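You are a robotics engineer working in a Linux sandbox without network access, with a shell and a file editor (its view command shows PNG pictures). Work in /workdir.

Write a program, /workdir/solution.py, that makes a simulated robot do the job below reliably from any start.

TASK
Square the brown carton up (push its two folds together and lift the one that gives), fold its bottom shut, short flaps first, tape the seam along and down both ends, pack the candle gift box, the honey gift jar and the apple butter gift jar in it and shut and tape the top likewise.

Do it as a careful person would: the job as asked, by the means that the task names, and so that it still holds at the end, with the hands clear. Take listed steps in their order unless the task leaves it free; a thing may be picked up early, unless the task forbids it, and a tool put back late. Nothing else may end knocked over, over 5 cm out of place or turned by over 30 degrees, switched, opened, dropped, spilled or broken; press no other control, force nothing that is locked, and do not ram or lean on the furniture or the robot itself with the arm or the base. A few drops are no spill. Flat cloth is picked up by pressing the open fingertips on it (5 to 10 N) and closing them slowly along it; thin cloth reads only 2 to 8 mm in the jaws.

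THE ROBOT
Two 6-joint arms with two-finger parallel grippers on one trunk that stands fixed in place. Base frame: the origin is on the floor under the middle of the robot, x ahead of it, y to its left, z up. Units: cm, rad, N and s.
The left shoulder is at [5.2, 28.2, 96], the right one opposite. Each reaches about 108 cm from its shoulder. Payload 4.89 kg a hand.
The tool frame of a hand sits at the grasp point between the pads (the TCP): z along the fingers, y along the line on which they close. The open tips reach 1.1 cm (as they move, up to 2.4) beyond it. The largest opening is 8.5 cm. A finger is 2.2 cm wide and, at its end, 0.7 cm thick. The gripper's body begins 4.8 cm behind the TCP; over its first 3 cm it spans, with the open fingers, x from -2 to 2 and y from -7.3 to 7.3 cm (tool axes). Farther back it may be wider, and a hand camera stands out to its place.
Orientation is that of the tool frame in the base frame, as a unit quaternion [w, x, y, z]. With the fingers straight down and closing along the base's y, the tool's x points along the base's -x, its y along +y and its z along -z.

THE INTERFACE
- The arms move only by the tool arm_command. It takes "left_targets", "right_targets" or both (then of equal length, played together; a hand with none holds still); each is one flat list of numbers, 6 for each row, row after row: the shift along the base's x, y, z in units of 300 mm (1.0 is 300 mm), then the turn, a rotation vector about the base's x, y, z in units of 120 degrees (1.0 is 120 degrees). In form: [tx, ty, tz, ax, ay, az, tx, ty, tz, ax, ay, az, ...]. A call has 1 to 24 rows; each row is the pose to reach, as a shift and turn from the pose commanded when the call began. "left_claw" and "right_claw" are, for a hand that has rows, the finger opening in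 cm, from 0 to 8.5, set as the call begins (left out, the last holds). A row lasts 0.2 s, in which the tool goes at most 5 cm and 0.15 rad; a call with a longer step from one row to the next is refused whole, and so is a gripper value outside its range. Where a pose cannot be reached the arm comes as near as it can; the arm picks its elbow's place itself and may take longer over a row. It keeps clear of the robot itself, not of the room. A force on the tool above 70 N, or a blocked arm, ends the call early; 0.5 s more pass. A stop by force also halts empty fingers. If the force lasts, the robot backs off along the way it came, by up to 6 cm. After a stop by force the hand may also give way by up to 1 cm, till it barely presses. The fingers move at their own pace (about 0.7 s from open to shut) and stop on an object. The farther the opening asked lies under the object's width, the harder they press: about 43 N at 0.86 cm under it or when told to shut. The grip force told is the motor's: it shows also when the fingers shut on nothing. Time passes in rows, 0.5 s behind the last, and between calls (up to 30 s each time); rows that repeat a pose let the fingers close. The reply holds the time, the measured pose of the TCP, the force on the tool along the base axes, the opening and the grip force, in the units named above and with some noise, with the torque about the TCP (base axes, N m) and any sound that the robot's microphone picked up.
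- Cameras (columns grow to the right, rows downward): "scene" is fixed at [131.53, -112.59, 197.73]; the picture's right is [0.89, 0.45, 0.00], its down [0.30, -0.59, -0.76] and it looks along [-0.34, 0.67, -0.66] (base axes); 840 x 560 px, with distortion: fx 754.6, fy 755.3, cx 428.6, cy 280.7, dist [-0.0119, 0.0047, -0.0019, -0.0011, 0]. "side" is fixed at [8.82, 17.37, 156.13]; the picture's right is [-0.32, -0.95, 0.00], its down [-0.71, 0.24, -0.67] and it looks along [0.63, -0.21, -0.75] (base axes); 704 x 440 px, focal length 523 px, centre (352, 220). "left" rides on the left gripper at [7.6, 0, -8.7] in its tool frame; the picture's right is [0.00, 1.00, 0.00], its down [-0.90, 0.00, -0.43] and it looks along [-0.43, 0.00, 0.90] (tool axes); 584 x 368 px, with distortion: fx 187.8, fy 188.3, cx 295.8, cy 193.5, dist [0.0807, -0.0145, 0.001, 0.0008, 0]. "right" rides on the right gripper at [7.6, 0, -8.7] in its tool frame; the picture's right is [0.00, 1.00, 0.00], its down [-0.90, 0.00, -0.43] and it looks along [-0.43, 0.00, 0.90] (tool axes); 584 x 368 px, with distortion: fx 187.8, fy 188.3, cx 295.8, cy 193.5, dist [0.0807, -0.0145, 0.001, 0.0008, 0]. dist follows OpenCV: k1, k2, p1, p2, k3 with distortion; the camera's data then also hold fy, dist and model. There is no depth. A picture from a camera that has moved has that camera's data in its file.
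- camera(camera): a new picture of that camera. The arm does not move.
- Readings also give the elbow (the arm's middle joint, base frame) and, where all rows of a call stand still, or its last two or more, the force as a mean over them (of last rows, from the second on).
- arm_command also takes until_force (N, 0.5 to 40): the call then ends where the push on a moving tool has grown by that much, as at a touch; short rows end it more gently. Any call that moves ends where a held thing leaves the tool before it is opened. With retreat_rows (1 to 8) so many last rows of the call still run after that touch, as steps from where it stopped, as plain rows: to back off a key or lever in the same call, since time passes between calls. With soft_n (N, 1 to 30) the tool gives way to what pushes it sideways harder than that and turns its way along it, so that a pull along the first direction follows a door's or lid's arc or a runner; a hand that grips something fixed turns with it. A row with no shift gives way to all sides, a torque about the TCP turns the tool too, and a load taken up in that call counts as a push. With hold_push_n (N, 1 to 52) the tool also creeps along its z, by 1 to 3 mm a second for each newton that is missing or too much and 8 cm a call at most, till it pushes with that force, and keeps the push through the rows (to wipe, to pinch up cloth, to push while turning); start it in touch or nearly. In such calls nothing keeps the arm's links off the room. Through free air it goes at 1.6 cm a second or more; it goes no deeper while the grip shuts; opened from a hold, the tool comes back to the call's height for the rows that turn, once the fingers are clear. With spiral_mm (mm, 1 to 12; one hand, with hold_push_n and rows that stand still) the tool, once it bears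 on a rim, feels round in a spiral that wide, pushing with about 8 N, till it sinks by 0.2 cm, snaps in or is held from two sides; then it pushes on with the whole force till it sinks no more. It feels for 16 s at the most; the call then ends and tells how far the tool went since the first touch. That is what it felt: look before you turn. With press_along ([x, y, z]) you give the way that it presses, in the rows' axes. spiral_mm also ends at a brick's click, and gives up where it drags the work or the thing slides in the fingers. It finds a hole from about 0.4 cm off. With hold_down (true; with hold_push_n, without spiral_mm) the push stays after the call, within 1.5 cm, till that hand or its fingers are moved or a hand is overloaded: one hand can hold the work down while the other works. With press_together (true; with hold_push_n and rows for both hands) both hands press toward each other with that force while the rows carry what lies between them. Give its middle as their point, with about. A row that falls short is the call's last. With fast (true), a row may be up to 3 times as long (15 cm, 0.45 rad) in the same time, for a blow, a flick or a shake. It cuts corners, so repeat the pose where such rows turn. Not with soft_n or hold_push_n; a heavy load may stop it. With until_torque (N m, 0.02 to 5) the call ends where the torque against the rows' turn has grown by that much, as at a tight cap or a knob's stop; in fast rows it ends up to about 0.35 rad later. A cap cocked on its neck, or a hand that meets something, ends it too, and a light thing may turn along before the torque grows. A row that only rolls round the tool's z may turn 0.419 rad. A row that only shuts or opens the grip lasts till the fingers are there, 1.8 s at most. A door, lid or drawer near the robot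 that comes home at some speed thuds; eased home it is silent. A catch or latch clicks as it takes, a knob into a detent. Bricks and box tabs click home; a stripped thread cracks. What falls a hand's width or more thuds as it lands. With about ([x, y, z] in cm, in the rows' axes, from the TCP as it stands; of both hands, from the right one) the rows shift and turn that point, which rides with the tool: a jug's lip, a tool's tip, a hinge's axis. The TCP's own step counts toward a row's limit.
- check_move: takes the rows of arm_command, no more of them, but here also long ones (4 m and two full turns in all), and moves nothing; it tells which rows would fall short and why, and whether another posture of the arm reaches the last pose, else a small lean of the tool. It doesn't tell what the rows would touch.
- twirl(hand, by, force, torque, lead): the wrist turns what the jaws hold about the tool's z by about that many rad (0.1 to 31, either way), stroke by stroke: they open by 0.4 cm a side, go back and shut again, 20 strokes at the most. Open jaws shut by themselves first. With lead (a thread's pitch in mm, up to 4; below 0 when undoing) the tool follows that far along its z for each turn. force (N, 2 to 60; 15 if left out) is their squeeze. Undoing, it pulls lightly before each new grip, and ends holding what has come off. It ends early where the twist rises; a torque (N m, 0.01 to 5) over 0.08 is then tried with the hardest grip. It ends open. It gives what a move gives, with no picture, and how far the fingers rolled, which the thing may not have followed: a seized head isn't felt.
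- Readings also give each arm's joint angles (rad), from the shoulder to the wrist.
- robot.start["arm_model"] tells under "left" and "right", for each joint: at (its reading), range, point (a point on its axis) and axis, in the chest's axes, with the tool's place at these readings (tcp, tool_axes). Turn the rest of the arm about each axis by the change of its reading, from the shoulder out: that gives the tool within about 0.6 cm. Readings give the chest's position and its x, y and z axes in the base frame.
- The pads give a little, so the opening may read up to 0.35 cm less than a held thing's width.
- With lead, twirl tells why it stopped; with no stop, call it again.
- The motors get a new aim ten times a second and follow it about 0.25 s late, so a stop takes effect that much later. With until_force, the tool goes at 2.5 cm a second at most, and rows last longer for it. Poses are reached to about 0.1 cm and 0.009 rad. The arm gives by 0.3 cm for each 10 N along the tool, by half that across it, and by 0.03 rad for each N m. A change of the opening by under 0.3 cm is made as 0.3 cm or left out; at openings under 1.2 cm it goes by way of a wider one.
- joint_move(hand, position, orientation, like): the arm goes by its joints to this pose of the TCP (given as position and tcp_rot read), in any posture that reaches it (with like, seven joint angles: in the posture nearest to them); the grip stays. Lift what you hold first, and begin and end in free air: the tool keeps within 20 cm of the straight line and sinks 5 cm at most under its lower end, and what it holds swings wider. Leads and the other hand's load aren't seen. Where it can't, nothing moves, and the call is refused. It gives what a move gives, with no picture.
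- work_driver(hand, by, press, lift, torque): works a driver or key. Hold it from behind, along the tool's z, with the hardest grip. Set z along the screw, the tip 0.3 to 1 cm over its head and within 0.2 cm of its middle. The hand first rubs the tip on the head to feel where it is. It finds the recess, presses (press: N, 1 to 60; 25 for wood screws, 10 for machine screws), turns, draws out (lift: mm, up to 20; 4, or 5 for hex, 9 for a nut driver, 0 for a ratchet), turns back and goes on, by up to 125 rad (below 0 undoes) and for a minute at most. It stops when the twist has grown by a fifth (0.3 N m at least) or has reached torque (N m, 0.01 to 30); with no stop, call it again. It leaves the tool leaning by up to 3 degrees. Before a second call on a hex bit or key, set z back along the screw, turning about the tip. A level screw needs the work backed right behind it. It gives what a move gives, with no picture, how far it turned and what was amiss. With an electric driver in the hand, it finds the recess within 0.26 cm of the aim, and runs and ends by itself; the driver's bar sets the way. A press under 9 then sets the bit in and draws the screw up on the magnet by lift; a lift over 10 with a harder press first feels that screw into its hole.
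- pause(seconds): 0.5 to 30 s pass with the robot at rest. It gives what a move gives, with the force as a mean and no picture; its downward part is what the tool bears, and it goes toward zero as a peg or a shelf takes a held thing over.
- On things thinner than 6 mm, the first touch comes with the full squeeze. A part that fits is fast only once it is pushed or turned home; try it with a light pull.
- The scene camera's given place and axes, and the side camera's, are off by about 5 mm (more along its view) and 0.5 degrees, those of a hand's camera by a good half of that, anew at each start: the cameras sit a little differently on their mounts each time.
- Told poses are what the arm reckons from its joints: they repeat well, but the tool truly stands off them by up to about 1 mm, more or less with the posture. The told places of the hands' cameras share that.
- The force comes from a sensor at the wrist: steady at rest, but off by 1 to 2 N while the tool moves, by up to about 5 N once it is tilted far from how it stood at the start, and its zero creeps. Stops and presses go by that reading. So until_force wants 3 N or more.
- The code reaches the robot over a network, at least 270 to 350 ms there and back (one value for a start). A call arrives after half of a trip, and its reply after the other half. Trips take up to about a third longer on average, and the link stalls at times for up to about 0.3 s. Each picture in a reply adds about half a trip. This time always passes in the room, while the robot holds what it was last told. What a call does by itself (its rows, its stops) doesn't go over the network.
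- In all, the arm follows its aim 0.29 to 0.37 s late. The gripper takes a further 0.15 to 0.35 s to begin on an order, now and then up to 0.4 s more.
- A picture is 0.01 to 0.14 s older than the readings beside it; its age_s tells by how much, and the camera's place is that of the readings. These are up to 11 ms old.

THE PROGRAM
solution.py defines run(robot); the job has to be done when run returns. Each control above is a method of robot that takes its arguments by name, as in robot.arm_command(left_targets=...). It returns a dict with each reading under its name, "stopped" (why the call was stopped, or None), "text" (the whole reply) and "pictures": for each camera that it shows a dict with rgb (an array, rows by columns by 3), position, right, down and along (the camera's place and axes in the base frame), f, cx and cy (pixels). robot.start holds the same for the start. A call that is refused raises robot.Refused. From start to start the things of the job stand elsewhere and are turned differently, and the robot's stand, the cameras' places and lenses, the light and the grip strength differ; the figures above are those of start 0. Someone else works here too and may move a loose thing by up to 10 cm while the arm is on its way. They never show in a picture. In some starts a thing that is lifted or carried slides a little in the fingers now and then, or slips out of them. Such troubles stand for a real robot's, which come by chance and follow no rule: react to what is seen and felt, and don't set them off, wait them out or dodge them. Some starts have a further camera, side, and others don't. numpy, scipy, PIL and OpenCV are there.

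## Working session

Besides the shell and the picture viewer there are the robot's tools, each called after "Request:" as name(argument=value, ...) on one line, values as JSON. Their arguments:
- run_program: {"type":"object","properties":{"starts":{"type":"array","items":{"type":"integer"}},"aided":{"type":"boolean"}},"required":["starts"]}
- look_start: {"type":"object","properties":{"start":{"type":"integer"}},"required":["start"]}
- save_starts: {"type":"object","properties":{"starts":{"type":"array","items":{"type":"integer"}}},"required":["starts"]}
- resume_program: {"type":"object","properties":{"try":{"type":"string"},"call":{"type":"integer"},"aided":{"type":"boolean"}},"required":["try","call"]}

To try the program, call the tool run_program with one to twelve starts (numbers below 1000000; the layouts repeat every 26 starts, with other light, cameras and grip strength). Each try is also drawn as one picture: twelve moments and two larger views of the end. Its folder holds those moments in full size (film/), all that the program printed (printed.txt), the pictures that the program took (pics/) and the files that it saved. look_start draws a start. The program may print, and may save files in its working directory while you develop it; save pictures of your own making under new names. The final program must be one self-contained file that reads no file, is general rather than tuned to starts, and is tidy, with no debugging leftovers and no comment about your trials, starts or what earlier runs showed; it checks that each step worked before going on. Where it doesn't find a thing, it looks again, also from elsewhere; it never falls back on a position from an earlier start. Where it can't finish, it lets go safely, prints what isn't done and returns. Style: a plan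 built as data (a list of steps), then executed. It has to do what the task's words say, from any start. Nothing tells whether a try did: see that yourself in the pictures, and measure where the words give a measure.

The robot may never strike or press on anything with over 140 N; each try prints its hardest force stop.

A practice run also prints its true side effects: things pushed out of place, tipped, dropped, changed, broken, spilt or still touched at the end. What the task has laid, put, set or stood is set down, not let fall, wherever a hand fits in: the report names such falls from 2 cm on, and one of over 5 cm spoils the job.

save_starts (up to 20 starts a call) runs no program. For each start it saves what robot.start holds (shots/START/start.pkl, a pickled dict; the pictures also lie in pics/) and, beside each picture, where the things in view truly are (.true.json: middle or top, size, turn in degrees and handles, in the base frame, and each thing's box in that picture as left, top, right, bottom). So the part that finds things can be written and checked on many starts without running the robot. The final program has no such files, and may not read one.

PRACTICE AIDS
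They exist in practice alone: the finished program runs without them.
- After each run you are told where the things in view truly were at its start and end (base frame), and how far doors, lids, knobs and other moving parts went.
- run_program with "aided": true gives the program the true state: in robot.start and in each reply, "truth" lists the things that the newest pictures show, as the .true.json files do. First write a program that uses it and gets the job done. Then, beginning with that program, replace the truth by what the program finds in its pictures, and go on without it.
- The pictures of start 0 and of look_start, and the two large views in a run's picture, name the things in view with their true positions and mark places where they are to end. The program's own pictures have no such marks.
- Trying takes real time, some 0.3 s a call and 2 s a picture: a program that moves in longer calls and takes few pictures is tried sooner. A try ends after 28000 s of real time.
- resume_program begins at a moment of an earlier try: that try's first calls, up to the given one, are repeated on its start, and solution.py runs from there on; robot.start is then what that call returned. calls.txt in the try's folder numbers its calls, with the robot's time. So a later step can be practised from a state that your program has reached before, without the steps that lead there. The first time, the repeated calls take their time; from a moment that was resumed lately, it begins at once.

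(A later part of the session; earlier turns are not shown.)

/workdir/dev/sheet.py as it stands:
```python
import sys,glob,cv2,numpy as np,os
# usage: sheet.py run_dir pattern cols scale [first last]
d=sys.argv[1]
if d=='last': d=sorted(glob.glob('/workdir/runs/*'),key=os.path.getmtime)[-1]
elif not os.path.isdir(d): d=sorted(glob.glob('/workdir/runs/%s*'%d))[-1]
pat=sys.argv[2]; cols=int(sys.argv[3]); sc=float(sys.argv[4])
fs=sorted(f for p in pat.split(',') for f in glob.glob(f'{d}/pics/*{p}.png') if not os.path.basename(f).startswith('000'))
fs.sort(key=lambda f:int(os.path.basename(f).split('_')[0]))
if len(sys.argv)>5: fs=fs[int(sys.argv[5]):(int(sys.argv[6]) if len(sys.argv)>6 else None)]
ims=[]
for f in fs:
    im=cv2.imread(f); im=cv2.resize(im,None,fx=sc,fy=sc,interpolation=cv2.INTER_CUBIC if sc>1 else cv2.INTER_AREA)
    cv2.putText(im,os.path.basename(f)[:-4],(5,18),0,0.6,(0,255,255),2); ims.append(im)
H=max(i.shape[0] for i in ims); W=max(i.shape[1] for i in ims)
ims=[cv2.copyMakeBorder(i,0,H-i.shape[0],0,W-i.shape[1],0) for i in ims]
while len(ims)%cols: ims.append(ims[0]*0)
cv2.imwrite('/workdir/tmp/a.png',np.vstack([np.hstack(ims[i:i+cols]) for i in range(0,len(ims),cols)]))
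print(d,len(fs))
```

```bash
cd /workdir; cmp solution.py tmp/solution_123.py && echo same; ls runs | tail -30; cat tmp/ends2.py; tail -60 runs/124_start267/printed.txt
```

```text
same
121_start242
121_start243
121_start244
121_start245
122_start212
122_start238
123_start246
123_start247
123_start248
123_start249
123_start250
123_start251
123_start252
123_start253
123_start254
123_start255
123_start259
123_start264
124_start256
124_start257
124_start258
124_start260
124_start261
124_start262
124_start263
124_start265
124_start266
124_start267
124_start273
124_start290
# ends2.py prefix: sheets of the bottom tape (bot.png), the top tape (top.png) and the packed gifts (in.png)
import sys,glob,json,os,cv2,numpy as np
def num(f): return int(os.path.basename(f).split('_')[0])
def pos(f): return np.array(json.load(open(f[:-4]+'.json'))['position'])
def tile(d,f,box=(20,280,170,420)):
    im=cv2.imread(f)[box[0]:box[1],box[2]:box[3]].copy()
    cv2.putText(im,os.path.basename(d)[9:]+':'+str(num(f)),(2,14),0,.45,(0,255,255),1); return im
def sheet(name,rows,n):
    while len(rows)%n: rows.append(rows[0]*0)
    cv2.imwrite('/workdir/tmp/'+name,np.vstack([np.hstack(rows[i:i+n]) for i in range(0,len(rows),n)]))
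bot,top,ins=[],[],[]
for d in [d for a in sys.argv[1:] for d in sorted(glob.glob('/workdir/runs/%s*'%a))]:
    fs=sorted(glob.glob(d+'/pics/*.png'),key=num)
    pairs=[(a,b) for a,b in zip(fs,fs[1:]) if 'left' in a[-9:] and 'right' in b[-10:] and num(b)-num(a)<=2 and abs(pos(a)[2]-pos(b)[2])<1.5 and 35<np.linalg.norm(pos(a)-pos(b))<75 and pos(a)[2]<118]
    gaps=[i for i in range(1,len(pairs)) if num(pairs[i][0])-num(pairs[i-1][0])>70 and 105.5<pos(pairs[i-1][0])[2]<110 and i>3]
    bot.append(np.hstack([tile(d,f) for f in pairs[gaps[0]]])); top.append(np.hstack([tile(d,f) for f in pairs[-1]]))
    last=[p for p in pairs if 102.6<pos(p[0])[2]<106][-1]
    ins.append(tile(d,fs[fs.index(last[0])-1],(40,300,140,460)))
sheet('bot.png',bot,3); sheet('top.png',top,3); sheet('in.png',ins,4)
tape the top: the tape gun has slipped from the right hand
tape the top: the tape gun is not to be found
tape the top: the tape gun is not to be found
tape the top: the tape gun is not to be found
tape the top: the tape gun is not to be found
Not done: tape the top; leave the tape gun in order; take the hands away
```

View /workdir/runs/124_start267/film.png

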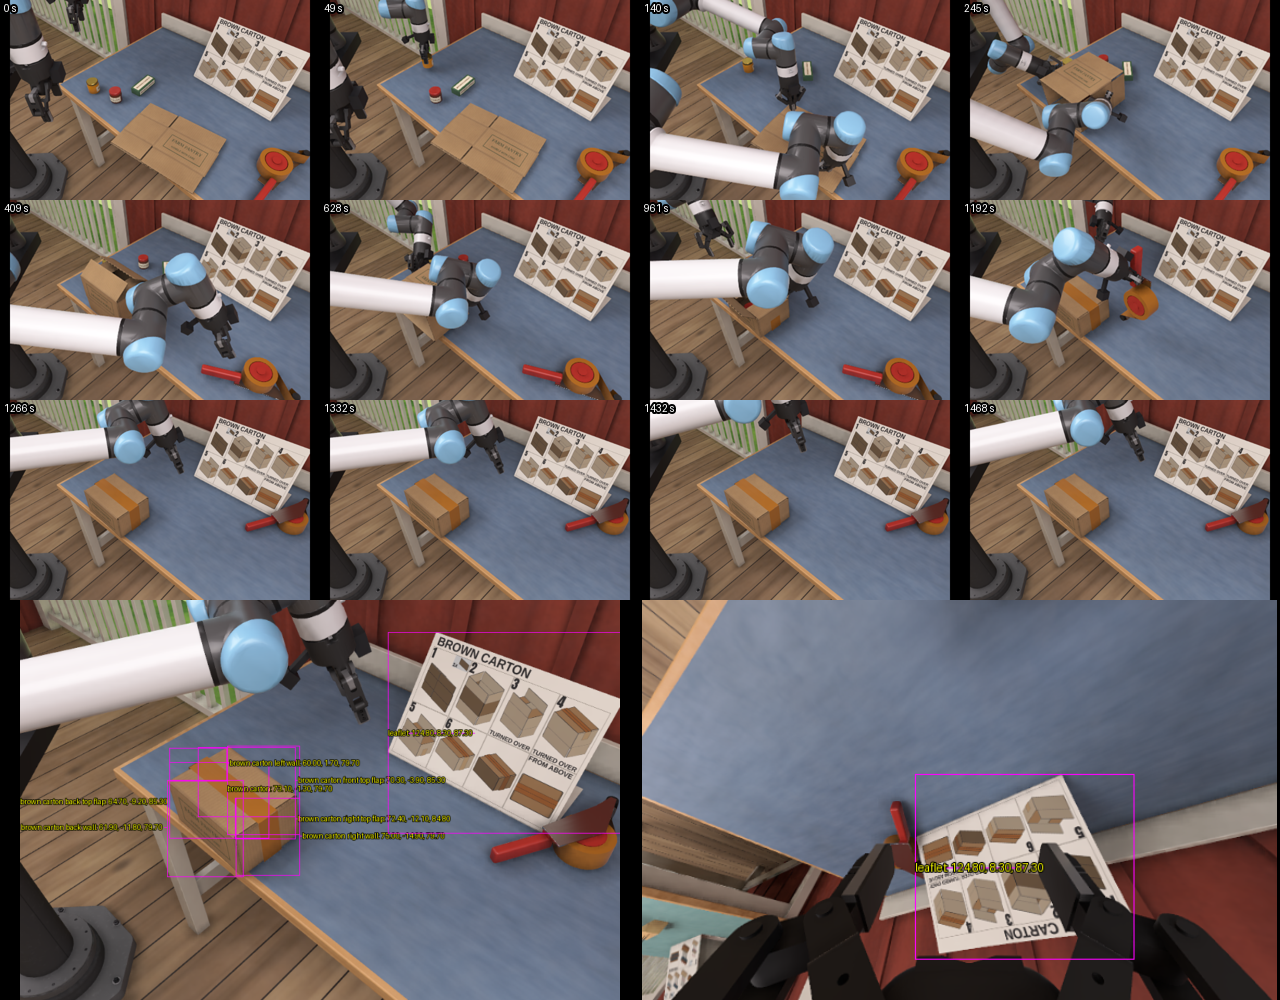

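```bash
cd /workdir; python3 tmp/ends2.py 124_start25 124_start260 124_start261 124_start262 124_start263 124_start265 124_start266 124_start273 124_start290; ls runs/124_start267; cat runs/124_start267/printed.txt | head -30; grep -n "" runs/124_start267/calls.txt | tail -130 | cut -c1-170 | head -100
```

```text
calls.txt
film
film.png
pics
printed.txt
solution.py
tape the top: the tape gun has slipped from the right hand
tape the top: the tape gun is not to be found
tape the top: the tape gun is not to be found
tape the top: the tape gun is not to be found
tape the top: the tape gun is not to be found
Not done: tape the top; leave the tape gun in order; take the hands away
482:482 1236.4 s camera
483:483 1236.9 s camera
484:484 1237.5 s camera
485:485 1243.2 s arm_command
486:486 1243.5 s camera
487:487 1244.0 s camera
488:488 1247.6 s arm_command
489:489 1248.0 s camera
490:490 1248.5 s camera
491:491 1249.1 s camera
492:492 1249.6 s camera
493:493 1258.6 s arm_command
494:494 1260.0 s arm_command
495:495 1260.3 s camera
496:496 1260.9 s camera
497:497 1264.9 s arm_command
498:498 1265.2 s camera
499:499 1265.7 s camera
500:500 1266.2 s camera
501:501 1266.8 s camera
502:502 1271.3 s arm_command
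503:503 1273.1 s arm_command
504:504 1278.3 s arm_command
505:505 1278.6 s camera
506:506 1279.1 s camera
507:507 1284.6 s arm_command
508:508 1284.9 s camera
509:509 1287.1 s arm_command
510:510 1287.7 s camera
511:511 1288.2 s camera
512:512 1288.8 s camera
513:513 1296.2 s arm_command
514:514 1296.6 s camera
515:515 1297.0 s camera
516:516 1301.0 s arm_command
517:517 1301.4 s camera
518:518 1302.0 s camera
519:519 1302.5 s camera
520:520 1303.0 s camera
521:521 1308.7 s arm_command
522:522 1309.0 s camera
523:523 1309.5 s camera
524:524 1313.2 s arm_command
525:525 1313.5 s camera
526:526 1314.0 s camera
527:527 1314.5 s camera
528:528 1315.0 s camera
529:529 1323.7 s arm_command
530:530 1325.2 s arm_command
531:531 1325.5 s camera
532:532 1326.1 s camera
533:533 1330.1 s arm_command
534:534 1330.4 s camera
535:535 1331.0 s camera
536:536 1331.5 s camera
537:537 1332.1 s camera
538:538 1336.4 s arm_command
539:539 1338.1 s arm_command
540:540 1343.3 s arm_command
541:541 1343.7 s camera
542:542 1344.2 s camera
543:543 1349.6 s arm_command
544:544 1350.0 s camera
545:545 1352.1 s arm_command
546:546 1352.5 s camera
547:547 1353.0 s camera
548:548 1353.5 s camera
549:549 1360.9 s arm_command
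550:550 1361.3 s camera
551:551 1361.8 s camera
552:552 1365.8 s arm_command
553:553 1366.1 s camera
554:554 1366.6 s camera
555:555 1367.2 s camera
556:556 1367.8 s camera
557:557 1373.8 s arm_command
558:558 1374.2 s camera
559:559 1374.8 s camera
560:560 1378.6 s arm_command
561:561 1379.0 s camera
562:562 1379.5 s camera
563:563 1380.0 s camera
564:564 1380.5 s camera
565:565 1389.0 s arm_command
566:566 1390.4 s arm_command
567:567 1390.7 s camera
568:568 1391.2 s camera
569:569 1395.2 s arm_command
570:570 1395.5 s camera
571:571 1396.0 s camera
572:572 1396.5 s camera
573:573 1397.1 s camera
574:574 1401.5 s arm_command
575:575 1403.3 s arm_command
576:576 1408.5 s arm_command
577:577 1408.8 s camera
578:578 1409.3 s camera
579:579 1414.7 s arm_command
580:580 1415.0 s camera
581:581 1417.2 s arm_command
```

View /workdir/tmp/bot.png

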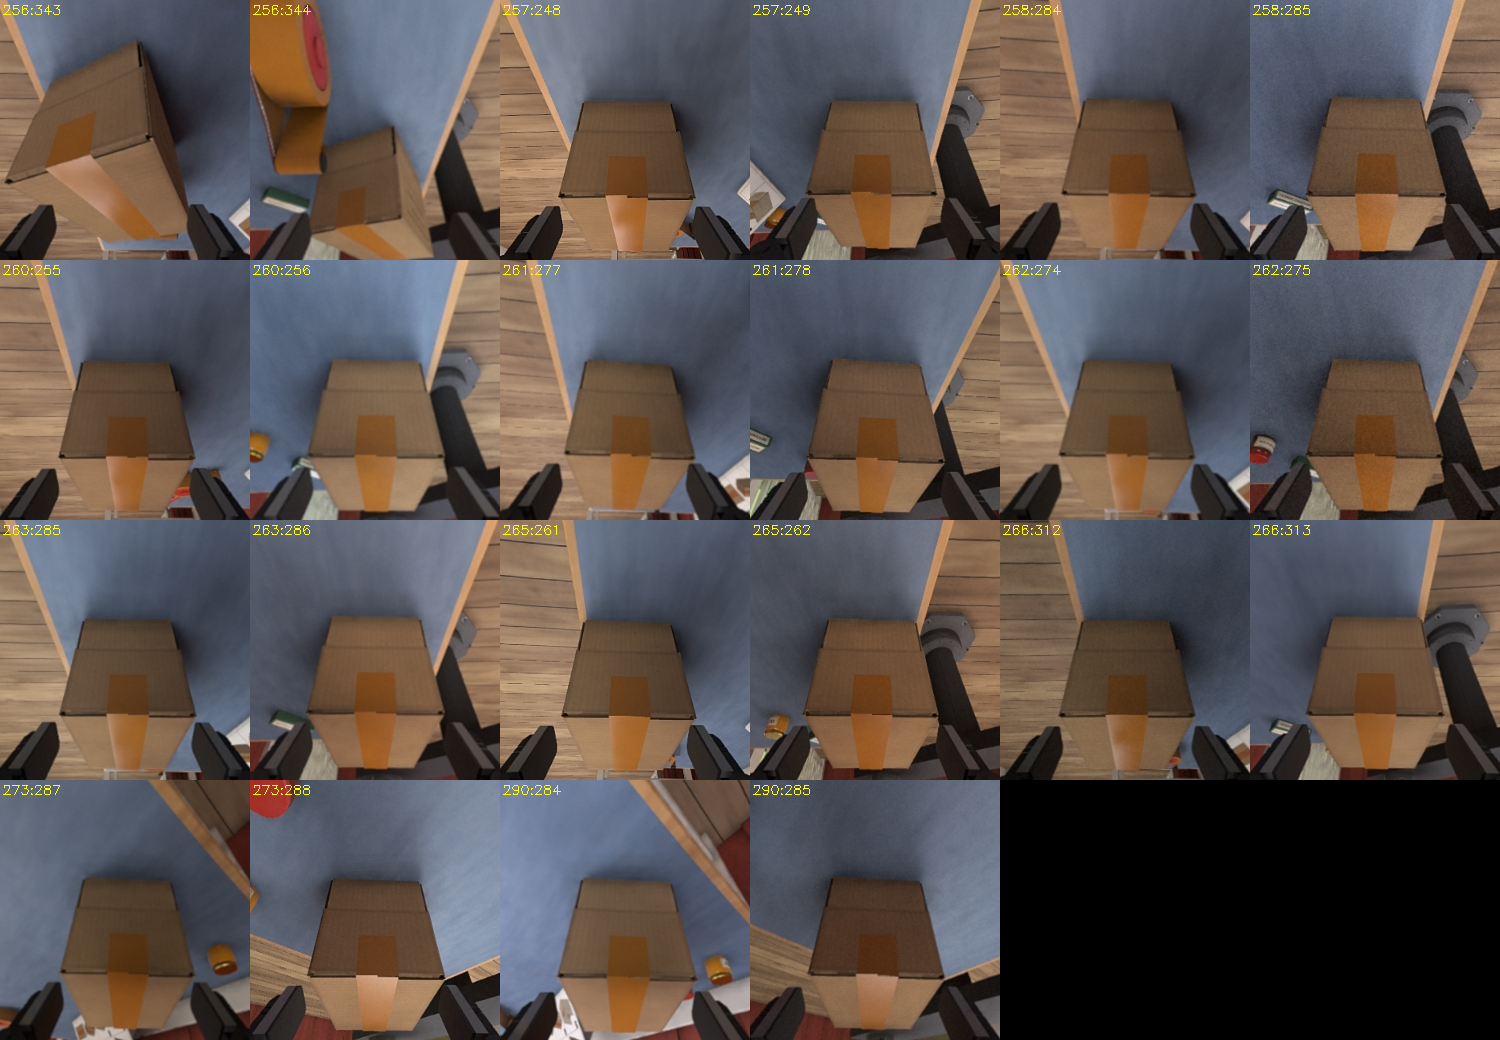

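View /workdir/tmp/top.png

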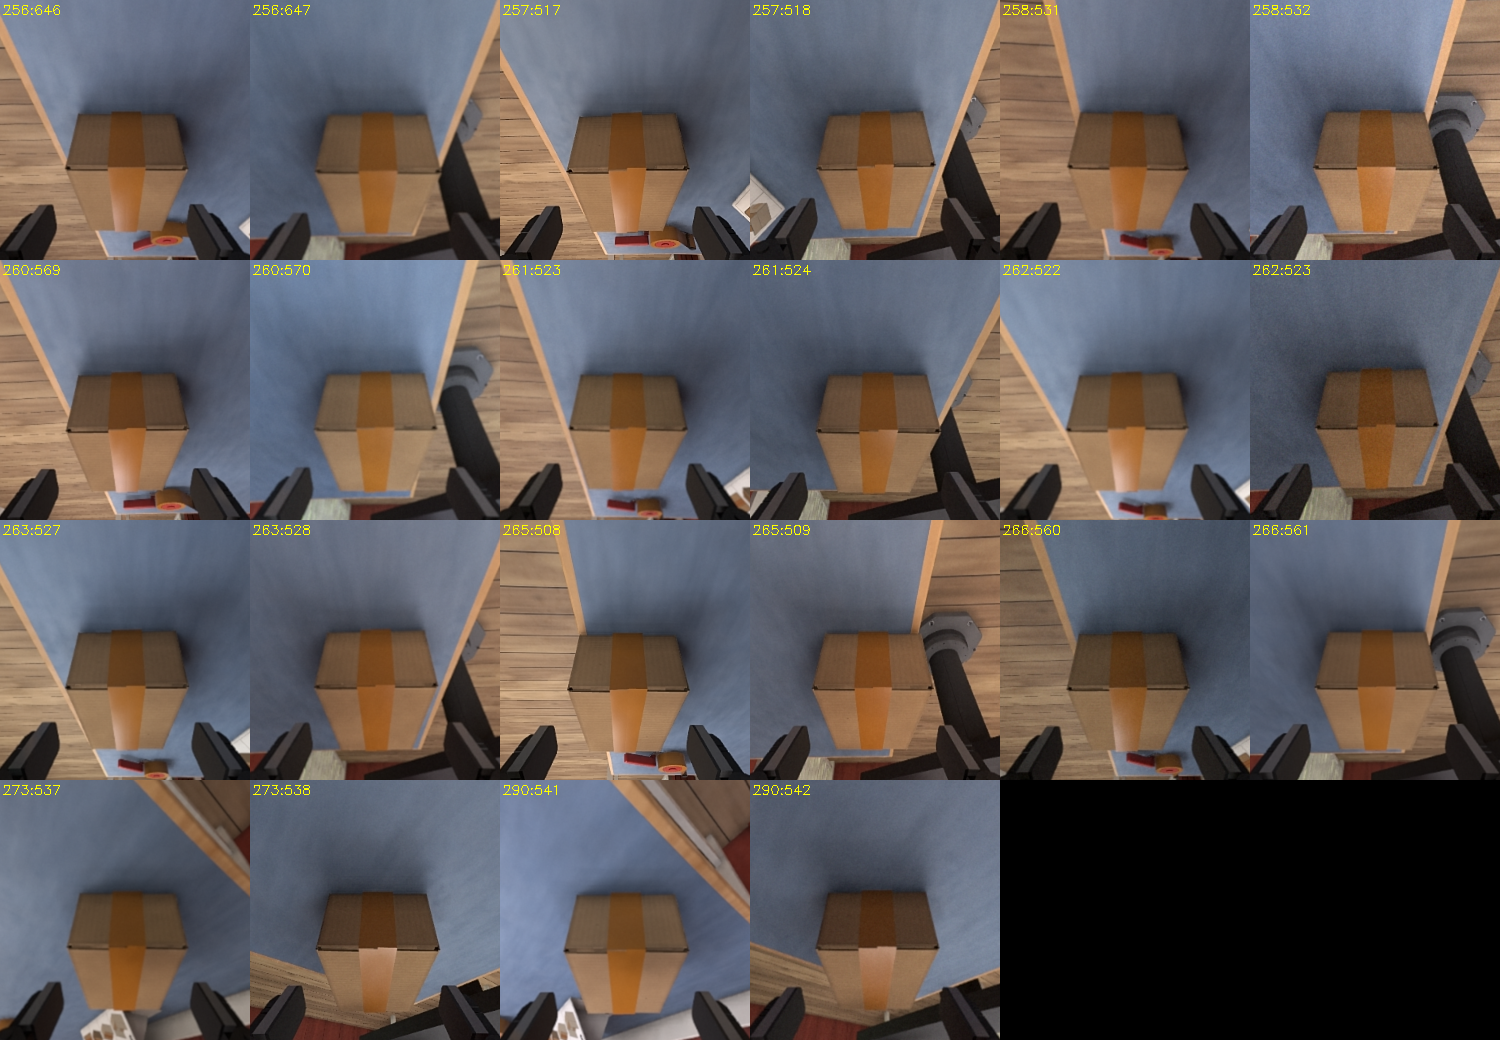

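View /workdir/tmp/in.png

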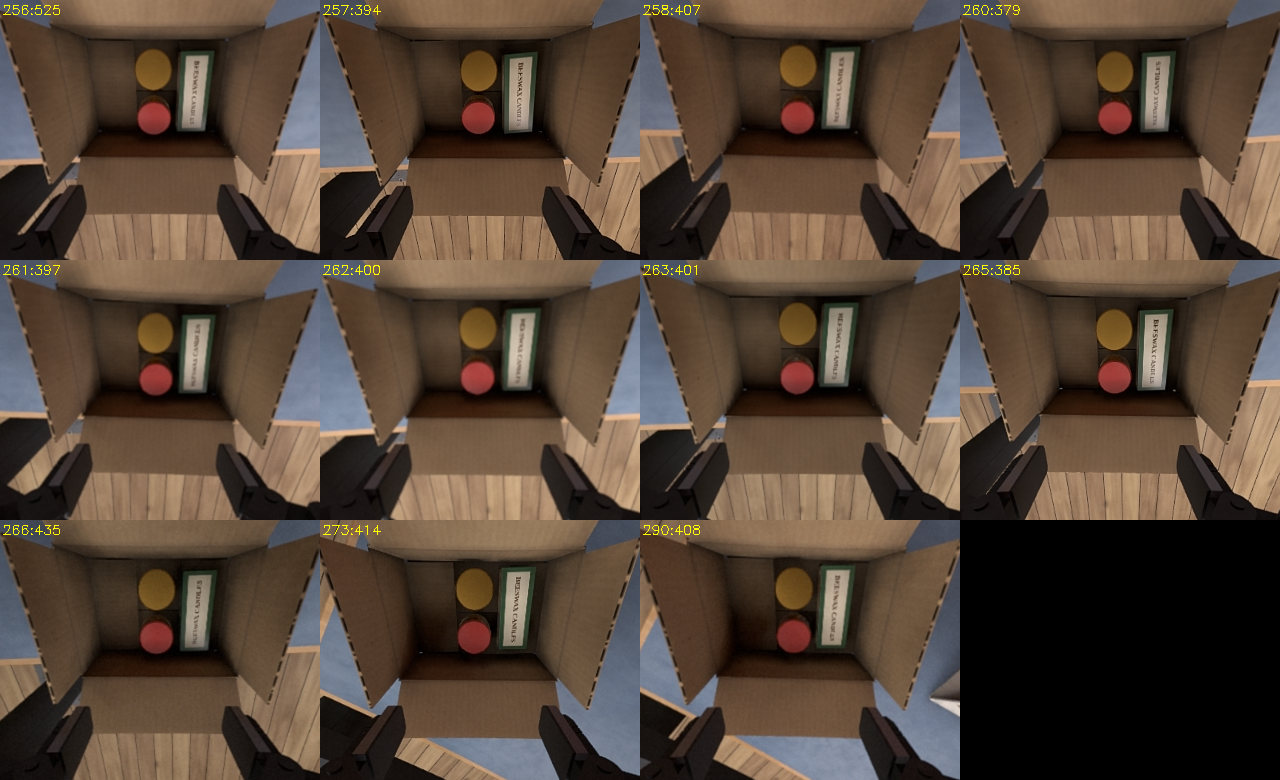

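```bash
cd /workdir; sed -n 455,484p runs/124_start267/calls.txt; ls runs/124_start267/film; ls runs/124_start267/pics/*.png | awk -F/ '{print $NF}' | sort -n | awk -F_ '$1>=440 && $1<=600' | tr '\n' ' '; cat tmp/sheet.py; wc -l src/*
```

```text
455 1178.1 s arm_command
456 1179.5 s arm_command
457 1180.7 s arm_command
458 1182.5 s arm_command
459 1184.3 s arm_command
460 1186.2 s arm_command
461 1192.0 s arm_command
462 1193.6 s arm_command
463 1193.9 s camera
464 1199.9 s arm_command
465 1202.9 s arm_command
466 1205.3 s arm_command
467 1207.7 s arm_command
468 1212.9 s arm_command
469 1213.2 s camera
470 1213.8 s camera
471 1219.2 s arm_command
472 1219.6 s camera
473 1221.8 s arm_command
474 1222.1 s camera
475 1222.6 s camera
476 1223.2 s camera
477 1230.7 s arm_command
478 1231.0 s camera
479 1231.6 s camera
480 1235.5 s arm_command
481 1235.9 s camera
482 1236.4 s camera
483 1236.9 s camera
484 1237.5 s camera
00_0s.png
01_49s.png
02_140s.png
03_245s.png
04_409s.png
05_628s.png
06_961s.png
07_1192s.png
08_1266s.png
09_1332s.png
10_1432s.png
11_1468s.png
444_right.png 447_left.png 451_right.png 468_right.png 471_right.png 517_right.png 523_left.png 524_right.png 526_right.png 528_right.png 529_scene.png 530_side.png 532_left.png 533_right.png 535_left.png 536_right.png 537_scene.png 538_side.png 540_left.png 541_right.png 543_left.png 544_right.png 545_scene.png 546_side.png 549_left.png 550_right.png 552_left.png 553_right.png 554_scene.png 555_side.png 559_left.png 560_right.png 562_right.png 564_right.png 565_scene.png 566_side.png 568_left.png 569_right.png 571_left.png 572_right.png 573_scene.png 574_side.png 576_left.png 577_right.png 579_left.png 580_right.png 581_scene.png 582_side.png 585_left.png 586_right.png 588_left.png 589_right.png 590_scene.png 591_side.png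 595_left.png 596_right.png 598_right.png 600_right.png import sys,glob,cv2,numpy as np
d='/workdir/runs/'+sys.argv[1]+'/pics/'; ims=[]
for n in sys.argv[2:]:
    f=glob.glob(d+'%03d_*.png'%int(n))[0]; im=cv2.resize(cv2.imread(f),(380,240),interpolation=cv2.INTER_AREA)
    cv2.putText(im,n,(2,14),0,.5,(0,255,255),1); ims.append(im)
while len(ims)%4: ims.append(ims[0]*0)
cv2.imwrite('/workdir/tmp/a.png',np.vstack([np.hstack(ims[i:i+4]) for i in range(0,len(ims),4)]))
   158 src/1_base.py
   337 src/2_arms.py
   285 src/3_sight.py
    96 src/4_bench.py
   165 src/5_eyes.py
   290 src/6_poses.py
   235 src/7_carton.py
   200 src/8a_gifts.py
   605 src/8b_gun.py
    68 src/9_plan.py
  2439 total
```

```bash
cd /workdir; cat src/*gun* | head -520
```

```text
# ---------------------------------------------------------------- handling the tape gun

# A drag: where the gun lies, which of its points is drawn which way, the fingers' poses, and where it lies after.
Drag = namedtuple('Drag', 'worth start rank way first last after')


def over_grip(grip, distance=9.0):
    """The pose from which the fingers come over the handle."""
    return moved(grip, grip.R @ (GUN_GRIP.R[2] * distance - (0, 0, 3)))


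def poised(pose):
    """The pose from which the fingertips come down on a point."""
    return moved(pose, UP * 4 - pose.R[:, 2] * 4)


def laying_poses(spot, grip):
    """The hand on the roll, leaning the gun so far over that it sinks onto its plate at this spot, and drawn back."""
    flat = gun_grip_pose(GUN, spot, grip)
    rim, turn = spot.world(ROLL) + ROLL_RADIUS * flat.R[:, 2], spin(cross(UP, flat.R[:, 2]), 40)
    return [Pose(rim + turn @ (flat.p - back * flat.R[:, 2] - rim), turn @ flat.R) for back in (0, 9)]


def tipping_poses(spot, side):
    """Shut fingertips coming down on one side of a gun on edge, then pushing it on and upward, as it tilts."""
    points = [spot.at(ROLL[0], side * v, z) for v, z in ((8, 16), (8, 8.3), (4, 8.3), (0, 10.4), (-5, 10.4))]
    for tilt in range(0, 56, 5):
        R = leaning(outward('right', points[1]), tilt)
        poses = [Pose(point - R[:, 2] * tip_reach(0), R) for point in points]
        if room('right', *poses) > 2.5:
            break
    return poses


def flipping_poses(spot):
    """The hand on the end of the handle: raising it until the gun hangs, and, rolled over, laying it down again."""
    up = [Pose(spot.at(u, 0, z), camera_over(leaning(spot.u, tilt)))
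          for u, z, tilt in ((-3, 3.3, 45), (-1, 14, 45), (9, 31, 50))]
    down = [Pose(spot.at(u, 0, z), leaning(spot.u, tilt))
            for u, z, tilt in ((9, 31, 50), (11, 29.5, 62), (3, 20, 50), (-1.5, 12, 40), (-3, 3.6, 30))]
    return up, down


def gun_stations(kind, spot):
    """What the right hand has to reach in order to take the gun, or to turn it over, where it lies."""
    if kind is GUN_PLATE_UP:
        up, down = flipping_poses(spot)
        swung = [(0, beside, 18, 6.0) for beside in (-14, 14)]
        stations = [Station({'right': pose}) for pose in (up[0], up[-1], down[1], down[-1])]
        return stations + [Station({'right': down[0]}, swung)]
    grip = gun_grip_pose(kind, spot)
    return [Station({'right': pose}) for pose in (grip, over_grip(grip))]


def drag_points(kind, spot):
    """Points on a lying gun by which to drag it: the end of the handle, the roll, its near rim, the roller."""
    mirror = vec(1, 1 if kind is GUN else -1, 1)
    roll = ROLL * mirror + UP * 5.3
    rim = roll - 4.5 * spot.axes @ outward('right', spot.world(roll))
    return [vec(-5, 0, 4.6), roll, rim, ROLLER * mirror + UP * 5.8]


def dragged(spot, point, way, length):
    """Where the gun comes to lie when a point of it is drawn along a heading."""
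    lever, yaw = 0.8 * (point[:2] - (11, 0)), spot.yaw
    for _ in range(length):
        yaw += math.degrees((lever[0] * sin(way - yaw) - lever[1] * cos(way - yaw)) / (25 + lever @ lever))
    return Spot(*(spot.world(point) + heading(way) * length)[:2], yaw).step(*-point[:2])


def slid_grip(slide):
    """The hand in the gun's frame after the roll has shifted by slide[:3] and the gun has pitched about it."""
    R = spin(vec(0, 1, 0), 5 * slide[3])
    return Pose(ROLL + R @ (GUN_GRIP.p - ROLL) - slide[:3], R @ GUN_GRIP.R)


class TapeGun:
    """Fetches the tape gun with the right hand however it lies, follows it in the fingers, and puts it back."""
    AROUND = ('table', GUN.name)

    def __init__(self, arms, eyes, planner, carton):
        self.arms, self.eyes, self.planner, self.carton, self.bench = arms, eyes, planner, carton, planner.bench
        self.home, self.grip, self.first_sight, self.slide = None, GUN_GRIP, np.zeros(4), np.zeros(4)
        self.drags, self.misses, self.dangles = [], [], False

    def look(self):
        return self.eyes.inspect(lambda match: self.eyes.look_over('right', match.spot.at(9), 33), *GUNS)

    def clearance(self, spot):
        """The room that a gun lying at this spot has to the table's edge and to other things."""
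        to_edge = self.planner.support(spot.step(8), 12, 3)
        return min(to_edge, self.bench.headroom(carpet(spot.step(9), 16, 6), self.AROUND))

    def ease(self, kind, spot):
        """The room that there is to take the gun, or to turn it over, at a spot; none where that has failed twice."""
        if sum(spot.near(miss, 6, 25) for miss in self.misses) > 1:
            return 0.0
        return self.planner.margins(gun_stations(kind, spot), self.AROUND).min()

    def finger_on(self, point):
        """Shut fingertips on a point, as upright and as far beyond it as they can reach."""
        choices = []
        for beyond, tilt, turn in itertools.product((0.5, 0.1, -0.3), range(20, 71, 3), (-9, 9, -14, 14)):
            way = spin(UP, turn) @ outward('right', point)
            pose = touching(point + way * (1.1 * cos(tilt) + beyond), UP, camera_over(leaning(way, tilt)), 0)
            choices.append((min(room('right', pose), 1.2) + 0.5 * beyond, pose))
        return max(choices, key=lambda choice: choice[0])[1]

    def in_vain(self, spot, rank, way):
        """Whether much the same drag has been tried and has left the gun where it is."""
        return any(spot.near(old.start, 1.0, 4) and rank == old.rank and cos(way - old.way) > 0.7 for old in self.drags)

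    def best_drag(self, kind, spot):
        """The drag that helps most, if there is any."""
        def has_room(pose):
            return self.planner.margins([Station({'right': pose})], self.AROUND)[0] > 0.1

        choices = []
        for rank, point in enumerate(drag_points(kind, spot)):
            first = self.finger_on(spot.world(point))
            ways = [way for way in range(0, 360, 15) if not self.in_vain(spot, rank, way)]
            lengths = (4, 8, 13, 19) if has_room(first) and has_room(poised(first)) else ()
            for way, length in itertools.product(ways, lengths):
                after, last = dragged(spot, point, way, length), swept('right', first, heading(way) * length)
                if has_room(last):
                    halfway = self.clearance(dragged(spot, point, way, length // 2))
                    lack = min(self.clearance(after) - 3, 0) + min(halfway - min(self.clearance(spot), 0), 0)
                    worth = min(self.ease(kind, after), 4) + 3 * lack - 0.05 * length - 0.3 * rank
                    choices.append(Drag(worth, spot, rank, way, first, last, after))
        return max(choices, key=lambda choice: choice.worth, default=None)

    def drag(self, kind, spot):
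        arms, drag = self.arms, self.best_drag(kind, spot)
        if not drag:
            raise Cramped('the tape gun is out of reach')
        arms.travel({'right': poised(drag.first)}, {'right': 0})
        arms.move({'right': moved(drag.first, UP * 2)}, step=1.5)
        early = arms.feel('right', -UP * 4, force=6)[2] - drag.first.p[2]
        if early > -1.5:
            self.drags.append(drag)
            arms.shift('right', -UP * 0.4)
            arms.move({'right': moved(drag.last, UP * (early - 0.4))}, step=0.6)
            self.eyes.expect(kind, drag.after)
        arms.shift('right', UP * 6 - drag.first.R[:, 2] * 2, step=1.5)

    def room_over(self, *poses):
        """The room that the hand has in these poses and just above them."""
        stations = [Station({'right': moved(pose, UP * height)}) for pose in poses for height in (0, 6)]
        return self.planner.margins(stations, self.AROUND).min()

    def hold_on_roll(self, kind, spot):
        """The best grip on the roll of a gun on edge, and the pose for it, leaning sideways if that is needed."""
        choices = []
        for grip, lean in itertools.product(ROLL_GRIPS, range(-24, 25, 6)):
            pose = gun_grip_pose(kind, spot, grip)
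            pose = Pose(pose.p, spin(spot.u, lean) @ pose.R)
            choices.append((min(self.room_over(pose), 1.5) - abs(lean) / 40, grip, pose))
        return max(choices, key=lambda choice: choice[0])[1:]

    def place_to_lay(self, grip):
        """The roomiest spot to lay the gun down from a grip on its roll, and to take it by its handle."""
        free = (self.bench.inset > 8) & (depth_inside(self.bench.heights(self.AROUND) <= 0) > 8)
        places = [place for place in Bench.CELLS[::5, ::5][free[::5, ::5]] if norm(place - SHOULDER) < FINGER_REACH]
        choices = []
        for place, yaw in itertools.product(places, range(0, 360, 30)):
            spot = Spot(*place[:2], yaw).step(*-ROLL[:2])
            if self.clearance(spot) > 1:
                least = min(self.room_over(*laying_poses(spot, grip)), self.clearance(spot))
                choices.append((min(least, 4) + 0.3 * min(self.ease(GUN, spot), 4), least, spot))
        choices = [choice for choice in choices if choice[1] > 0.5]
        if not choices:
            raise Cramped('there is no room to lay the tape gun down')
        return max(choices, key=lambda choice: choice[0])[2]

    def lay_down(self, kind, spot):
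        """Takes a gun that stands on edge by its roll, and lays it on its plate where there is room."""
        arms, (grip, pose) = self.arms, self.hold_on_roll(kind, spot)
        goal = self.place_to_lay(grip)
        leaning_over, drawn_back = laying_poses(goal, grip)
        arms.travel({'right': moved(pose, UP * 6)}, {'right': 8.5})
        arms.approach({'right': pose})
        arms.grip('right', kind, 4.0, 2 * GUN_HALF_WIDTH + 0.4, gun_load(grip), slack=1.4)
        try:
            arms.lift('right', 4)
            arms.travel({'right': moved(leaning_over, UP * 6)})
            self.eyes.expect(GUN, goal)
        finally:
            if arms.held['right']:
                arms.feel('right', -UP * (arms.aim['right'].p[2] - TABLE - 5))
                arms.release('right', 8.5)
                arms.lose('right', GUN)
        arms.shift('right', drawn_back.p - leaning_over.p, step=1.0)

    def tip(self, spot):
        """Pushes a gun that stands on edge over, to the side from which it can best be dragged on."""
        choices = []
        for side, kind in ((1, GUN), (-1, GUN_PLATE_UP)):
            poses, after = tipping_poses(spot, side), spot.step(0, -9 * side)
            margins = self.planner.margins([Station({'right': pose}) for pose in poses], self.AROUND)
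            if min(*margins, self.clearance(after)) > 0:
                drag = self.best_drag(kind, after)
                choices.append((drag.worth if drag else -math.inf, poses, kind, after))
        if not choices:
            raise Cramped('the tape gun is out of reach')
        _, (above, beside, *through), kind, after = max(choices, key=lambda choice: choice[0])
        self.arms.travel({'right': above}, {'right': 0})
        self.arms.approach({'right': beside})
        self.arms.move(*({'right': pose} for pose in through), step=0.5, until=12)
        self.arms.lift('right', 6)
        self.eyes.expect(kind, after)

    def look_closely(self, kind):
        def look(match):
            return self.eyes.look_from({'right': over_grip(gun_grip_pose(kind, match.spot))})

        return self.eyes.inspect(look, kind, tolerance=2.0).spot

    def close_on(self, kind, grip, opening, load):
        self.misses.append(self.eyes.spot(kind))
        self.arms.travel({'right': over_grip(grip)}, {'right': 6})
        self.arms.move({'right': over_grip(grip, 4)})
        self.arms.approach({'right': grip})
        self.arms.grip('right', kind, opening, 2.2, load)
        self.misses.clear()

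    def flip(self):
        """Turns over a gun that lies plate up. Held lightly by the end of its handle, it pivots in the fingers."""
        spot = self.look_closely(GUN_PLATE_UP)
        up, down = flipping_poses(spot)
        self.close_on(GUN_PLATE_UP, up[0], 1.7, ())
        try:
            self.arms.move(*({'right': pose} for pose in up[1:]), step=1.0, turn=0.05)
            self.arms.swing('right', down[0], 1.7, turn=0.08)
            self.arms.move(*({'right': pose} for pose in down[1:]), step=0.7, turn=0.05)
        finally:
            self.arms.release('right', 6)
        self.arms.shift('right', UP * 8 - spot.u * 4)
        self.eyes.expect(GUN, spot)

    def improve(self, kind, spot):
        """Takes one step toward a gun that lies on its plate with room at its handle."""
        self.arms.travel({'left': aside('left')})
        if kind is GUN_PLATE_UP and self.ease(kind, spot) > 1.0:
            self.flip()
        elif kind in (GUN, GUN_PLATE_UP):
            self.drag(kind, spot)
        elif self.room_over(self.hold_on_roll(kind, spot)[1]) > 0:
            self.lay_down(kind, spot)
        else:
            self.tip(spot)

    def make_ready(self, needed=1.0):
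        """Rights the gun and moves it until the hand has the needed room at its handle. Tells how it lies then."""
        for _ in range(12):
            kind, spot = self.look()[:2]
            if kind in (GUN, GUN_ON_NOSE) and self.ease(kind, spot) > needed:
                return kind
            try:
                self.improve(kind, spot)
            except Cramped:
                if not self.carton.give_way(GUN.name):
                    raise
        raise Trouble('the tape gun does not come to lie where it can be taken')

    def sight(self):
        """How the gun sits in the fingers by the hand's camera, in the terms of slid_grip."""
        hand, view = self.arms.pose('right'), self.eyes.take('right')[0]
        parts = (HUB, TAPE._replace(look='held tape'), HANDLE._replace(points=np.maximum(HANDLE.points, (2, -9, -9))))

        def misfit(slide):
            grip = slid_grip(slide)
            shape = [Part(part.look, hand.p + (part.points - grip.p) @ grip.R @ hand.R.T) for part in parts]
            return -sum(float((mask * votes).sum()) for mask, votes in view.outline(shape))

        slide = np.zeros(4)
        for size in (1.0, 0.3):
            options = {'initial_simplex': slide + size * np.eye(5, 4, -1), 'xatol': 0.01, 'fatol': 1.0}
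            slide = minimize(misfit, slide, method='Nelder-Mead', options=options).x
        return slide

    def follow(self):
        """Takes note if the gun has slid in the fingers. Tells whether they still hold it well enough for work."""
        slide = self.sight() - self.first_sight
        self.dangles = norm(slide[:3]) > 5.5 or abs(5 * slide[3]) > 25
        if self.dangles:
            return False
        if np.abs(slide - self.slide).max() > 0.4:
            before, after = slid_grip(self.slide), slid_grip(slide)
            self.slide, self.grip = slide, Pose(self.grip.p + after.p - before.p, after.R)
            self.arms.load['right'] = gun_load(self.grip)
        along, beside, high = self.grip.p - GUN_GRIP.p
        return -4.5 < along < 2 and abs(beside) < 0.8 and abs(high) < 1.0 and abs(5 * slide[3]) < 8

    def fallen(self):
        return GUN.name in self.arms.lost

    def take(self):
        kind = self.make_ready()
        spot = self.look_closely(kind) if kind is GUN else self.eyes.spot(kind)
        if not self.home or kind is GUN and not self.fallen() and not self.in_the_way():
            self.home = spot
        self.close_on(GUN, gun_grip_pose(kind, spot), 0, gun_load(GUN_GRIP))
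        self.grip, self.first_sight, self.slide = GUN_GRIP, self.sight(), np.zeros(4)
        self.arms.lift('right', 4)

    def resting_place(self):
        """Its home, or the nearest free spot to that where the hand can lay it down as it holds it now."""
        def worth(change):
            spot = self.home.step(*change)
            grip = gun_grip_pose(GUN, spot, self.grip)
            lack = min(room('right', grip, moved(grip, UP * 5)) - 0.3, 0) + min(self.clearance(spot) + 2, 0)
            return lack - 0.01 * norm(change * (1, 1, 0.3))

        return self.home.step(*climb(worth, vec(0, 0, 0), (1, 1, 3), [(-30, 30)] * 3, 8, 1))

    def carry_home(self):
        arms, spot = self.arms, self.resting_place()
        arms.travel({'right': moved(gun_grip_pose(GUN, spot, self.grip), UP * 5)})
        self.follow()
        grip = gun_grip_pose(GUN, spot, self.grip)
        arms.move({'right': moved(grip, UP * 2.5)}, step=1.0)
        arms.feel('right', -UP * 4.5, force=3.5)
        arms.release('right', 6)
        arms.shift('right', UP * 6 - grip.R[:, 2] * 4)
        self.eyes.expect(GUN, spot)

    def place_below(self, place):
        """A spot near this place with room to lay the gun plate up, and to turn it over afterward."""
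        below = Spot(*place[:2], bearing(outward('right', place))).step(-11)

        def worth(change):
            spot = below.step(*change)
            return min(self.clearance(spot), self.ease(GUN_PLATE_UP, spot), 6) - 0.02 * norm(change * (1, 1, 0.3))

        changes = [climb(worth, vec(0, beside, 0), (1, 1, 3), [(-50, 50)] * 3, 8, 2) for beside in (-35, 0, 35)]
        return below.step(*max(changes, key=worth))

    def let_down(self):
        """Stands a gun that hangs by the end of its handle on its roller, and lets it pivot down onto the table."""
        arms = self.arms
        arms.shift('right', UP * 8, step=0.5)
        spot = self.place_below(arms.aim['right'].p)
        arms.travel({'right': Pose(spot.at(11, 0, 35), leaning(spot.u, 50))})
        length = arms.feel('right', -UP * 20, force=3.5)[2] - TABLE
        path = [{'right': Pose(spot.at(u, 0, share * length), leaning(spot.u, tilt))}
                for u, share, tilt in ((5, 0.97, 60), (0, 0.68, 50), (-3.5, 0.4, 40), (-5, 0.13, 30))]
        arms.move(*path, step=0.7, turn=0.05, claws={'right': 1.7})
        arms.lose('right', GUN)
        arms.release('right', 6)
        arms.shift('right', UP * 8 - spot.u * 4)

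    def put_back(self):
        if self.arms.held['right'] is GUN:
            self.follow()
            if self.dangles:
                self.let_down()
            else:
                self.carry_home()

    def in_the_way(self):
        return np.linalg.norm((extent(self.eyes.known[GUN.name]) - self.planner.work.p)[:, :2], axis=1).min() < 27

    def clear_away(self):
        """Finds the gun if it has slipped from the hand, and takes it away if it lies near the carton."""
        self.put_back()
        if self.eyes.astray(GUN):
            self.eyes.hunt(*GUNS)
        if self.home and self.in_the_way():
            self.take()
            self.put_back()

    def tidy(self):
        """Lays the gun on its plate at its home again if it has fallen."""
        self.clear_away()
        if self.make_ready(-math.inf) is not GUN or self.fallen() and not self.eyes.spot(GUN).near(self.home, 4, 25):
            self.take()
            self.put_back()


# ---------------------------------------------------------------- reaching a gun that lies too far away

def rake_grip(box):
    """The right hand low on the near end of the candle box, so that the box lengthens the fingers."""
    return Pose(box.at(-4.6, 0, 2.2), camera_over(leaning(box.u, 62)))


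def pointing(place):
    """Heading away from the right shoulder, and a little aside, to keep the wrist off the end of its range."""
    return Spot(*place[:2], bearing(outward('right', place)) + 11)


def rake_pose(gun, gap=0.0):
    """The hand with the side of the box against the end of the gun's handle, and as far past it as the arm allows."""
    for beyond in np.arange(2.5, -0.6, -0.25):
        box = pointing(gun.at(-6.2, -1)).step(beyond - 6, -2.4 - gap)
        grip, edge, dip = rake_grip(box), box.at(6), spin(box.v, 9)
        pose = Pose(edge + UP * 1.5 + dip @ (grip.p - edge), dip @ grip.R)
        if room('right', pose) > 0.2:
            break
    return pose


class Rake:
    """Swings the gun's handle toward the robot with the candle box, if the fingers alone cannot get at the gun."""

    def __init__(self, arms, eyes, planner, gifts, gun):
        self.arms, self.eyes, self.planner, self.gifts, self.gun = arms, eyes, planner, gifts, gun

    def needed(self, gun):
        return self.gun.ease(GUN, gun) <= 1 and not self.gun.best_drag(GUN, gun)

    def suits(self, box):
        stations = [Station({'right': moved(rake_grip(box), UP * height)}) for height in (0, 8)]
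        return min(self.planner.margins(stations, without).min() - least
                   for without, least in (((CANDLES.name,), 0.1), (('table', CANDLES.name), 1.2))) > 0

    def take(self):
        """Lays the box so that it points away from the right shoulder, and takes it by its end. Tells the grip."""
        arms, gifts, width = self.arms, self.gifts, HANDLING[CANDLES.name].width
        gifts.recover(CANDLES)
        hand = gifts.hands_for(CANDLES)[0]
        box = next(filter(self.suits, map(pointing, self.planner.parkings(CANDLES, hand, -math.inf))), None)
        if box is None:
            raise Trouble('there is no place to take the candle box by its end')
        gifts.pick(hand, CANDLES)
        gifts.put_on_table(hand, CANDLES, box.p, [box.yaw])
        arms.travel({'left': aside('left', 40)})
        seen = self.eyes.inspect_from('right', moved(rake_grip(box), UP * 8 - box.u * 4), CANDLES)
        grip = rake_grip(Spot(*seen.p[:2], box.yaw + wrap(seen.yaw - box.yaw, 180)))
        arms.approach({'right': grip})
        load = [(*(seen.at(u, 0, 1.6) - grip.p) @ grip.R, 3.0) for u in (-3, 3)]
        arms.grip('right', CANDLES, width - 0.45, width, load)
        arms.shift('right', UP * 8)
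        return grip

    def swing(self, gun):
        track = [gun.step(11.7 + angle / 10, 0, -angle).step(-11) for angle in range(0, 46, 5)]
        self.arms.travel({'right': moved(rake_pose(gun, 1.5), UP * 7)})
        self.arms.approach({'right': rake_pose(gun, 1.5)})
        self.arms.move(*({'right': rake_pose(spot)} for spot in track), {'right': rake_pose(track[-1], 2)}, step=0.4)
        self.arms.shift('right', UP * 6)
        self.eyes.expect(GUN, track[-1])

    def fetch(self):
        if self.needed(self.eyes.spot(GUN)) and self.needed(self.gun.look().spot):
            if room('right', rake_pose(self.eyes.spot(GUN), 1.5)) < 0:
                raise Trouble('the tape gun is out of reach')
            grip = self.take()
            try:
                self.swing(self.eyes.spot(GUN))
            finally:
                if self.arms.held['right']:
                    self.gifts.set_down('right', CANDLES, grip, 4)
            self.arms.lose('right', CANDLES)
            if self.needed(self.gun.look().spot):
                raise Trouble('the tape gun has not come within reach')
        self.gifts.clear_the_way()


# ---------------------------------------------------------------- taping

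class Taper:
    """Lays a strip of tape over the carton's seam."""
    PRESS, HOLD, TAB = 6.5, 17.0, 5.4

    def __init__(self, arms, eyes, carton, gun):
        self.arms, self.eyes, self.carton, self.gun = arms, eyes, carton, gun

    def at(self, spot, *place):
        return {'right': roller_pose(spot, *place, self.gun.grip)}

    def check_hold(self):
        if not self.gun.follow():
            raise Slipped('the tape gun has slid too far in the fingers')

    def lane(self, spot):
        """The line on which the gun waits beyond the carton: away from the table's edge, if there is room."""
        def worth(inward):
            lane, planner = spot.step(0, inward), self.gun.planner
            margin = planner.margins([waiting_station(lane, self.gun.grip)], ('table',))[0]
            return min(planner.support(lane.step(WAITING), 0, 16), 6) + 10 * min(margin - 2, 0) - 0.2 * abs(inward)

        return spot.step(0, max((0, 4, 8, -4, -8), key=worth))

    def gauge(self, spot):
        """Touches the table with the roller, to learn how far it stands from the hand, unless a thing is between."""
        self.arms.travel(self.at(spot, WAITING, 5, 90, 0, 0))
        self.check_hold()
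        self.arms.approach(self.at(spot, WAITING, 2, 90, 0, 0))
        early = self.arms.feel('right', -UP * 4, force=3.5)[2] - self.at(spot, WAITING, 0, 90, 0, 0)['right'].p[2]
        if early < 1.5:
            self.gun.grip = moved(self.gun.grip, vec(-early, 0, 0))
        self.arms.shift('right', UP * 3)

    def shut_flaps(self, spot, hinge):
        self.arms.travel({'left': moved(straddle(spot, hinge, 30)[0], UP * 5)}, {'left': 8.5})
        for angle in (30, 40, 47, 55, 65, 80, 90):
            pose, opening = straddle(spot, hinge, angle)
            self.arms.move({'left': pose}, step=0.4, claws={'left': opening})

    def hold_down(self):
        """Presses the left hand on the shut flaps, firmly enough that the roller cannot push the carton away."""
        for _ in range(5):
            missing = self.HOLD - self.arms.force('left')[2]
            if missing < 3:
                return
            self.arms.shift('left', -UP * min(0.03 * missing, 0.4), step=0.3)

    def roll(self, spot, track, facing, rest, press):
        """Rolls along a face through (u, z, lean), adjusting the press to the force felt. Tells the last press."""
        normal = spot.u * cos(facing) + UP * sin(facing)
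        for u, z, lean in track:
            self.arms.move(self.at(spot, u, z, facing, press, lean), step=0.6, turn=0.08)
            press = float(np.clip(press + 0.5 * (self.PRESS - (self.arms.force('right') - rest) @ normal), -10, 30))
        return press

    def up_far_end(self, spot, top):
        """Sets the tape on the far end and rolls it up onto the top. Tells the force of the hanging gun."""
        arms, at, low = self.arms, partial(self.at, spot), top - self.TAB
        arms.move(at(END + 2.5, low, 0, 0, 0), step=2.0)
```

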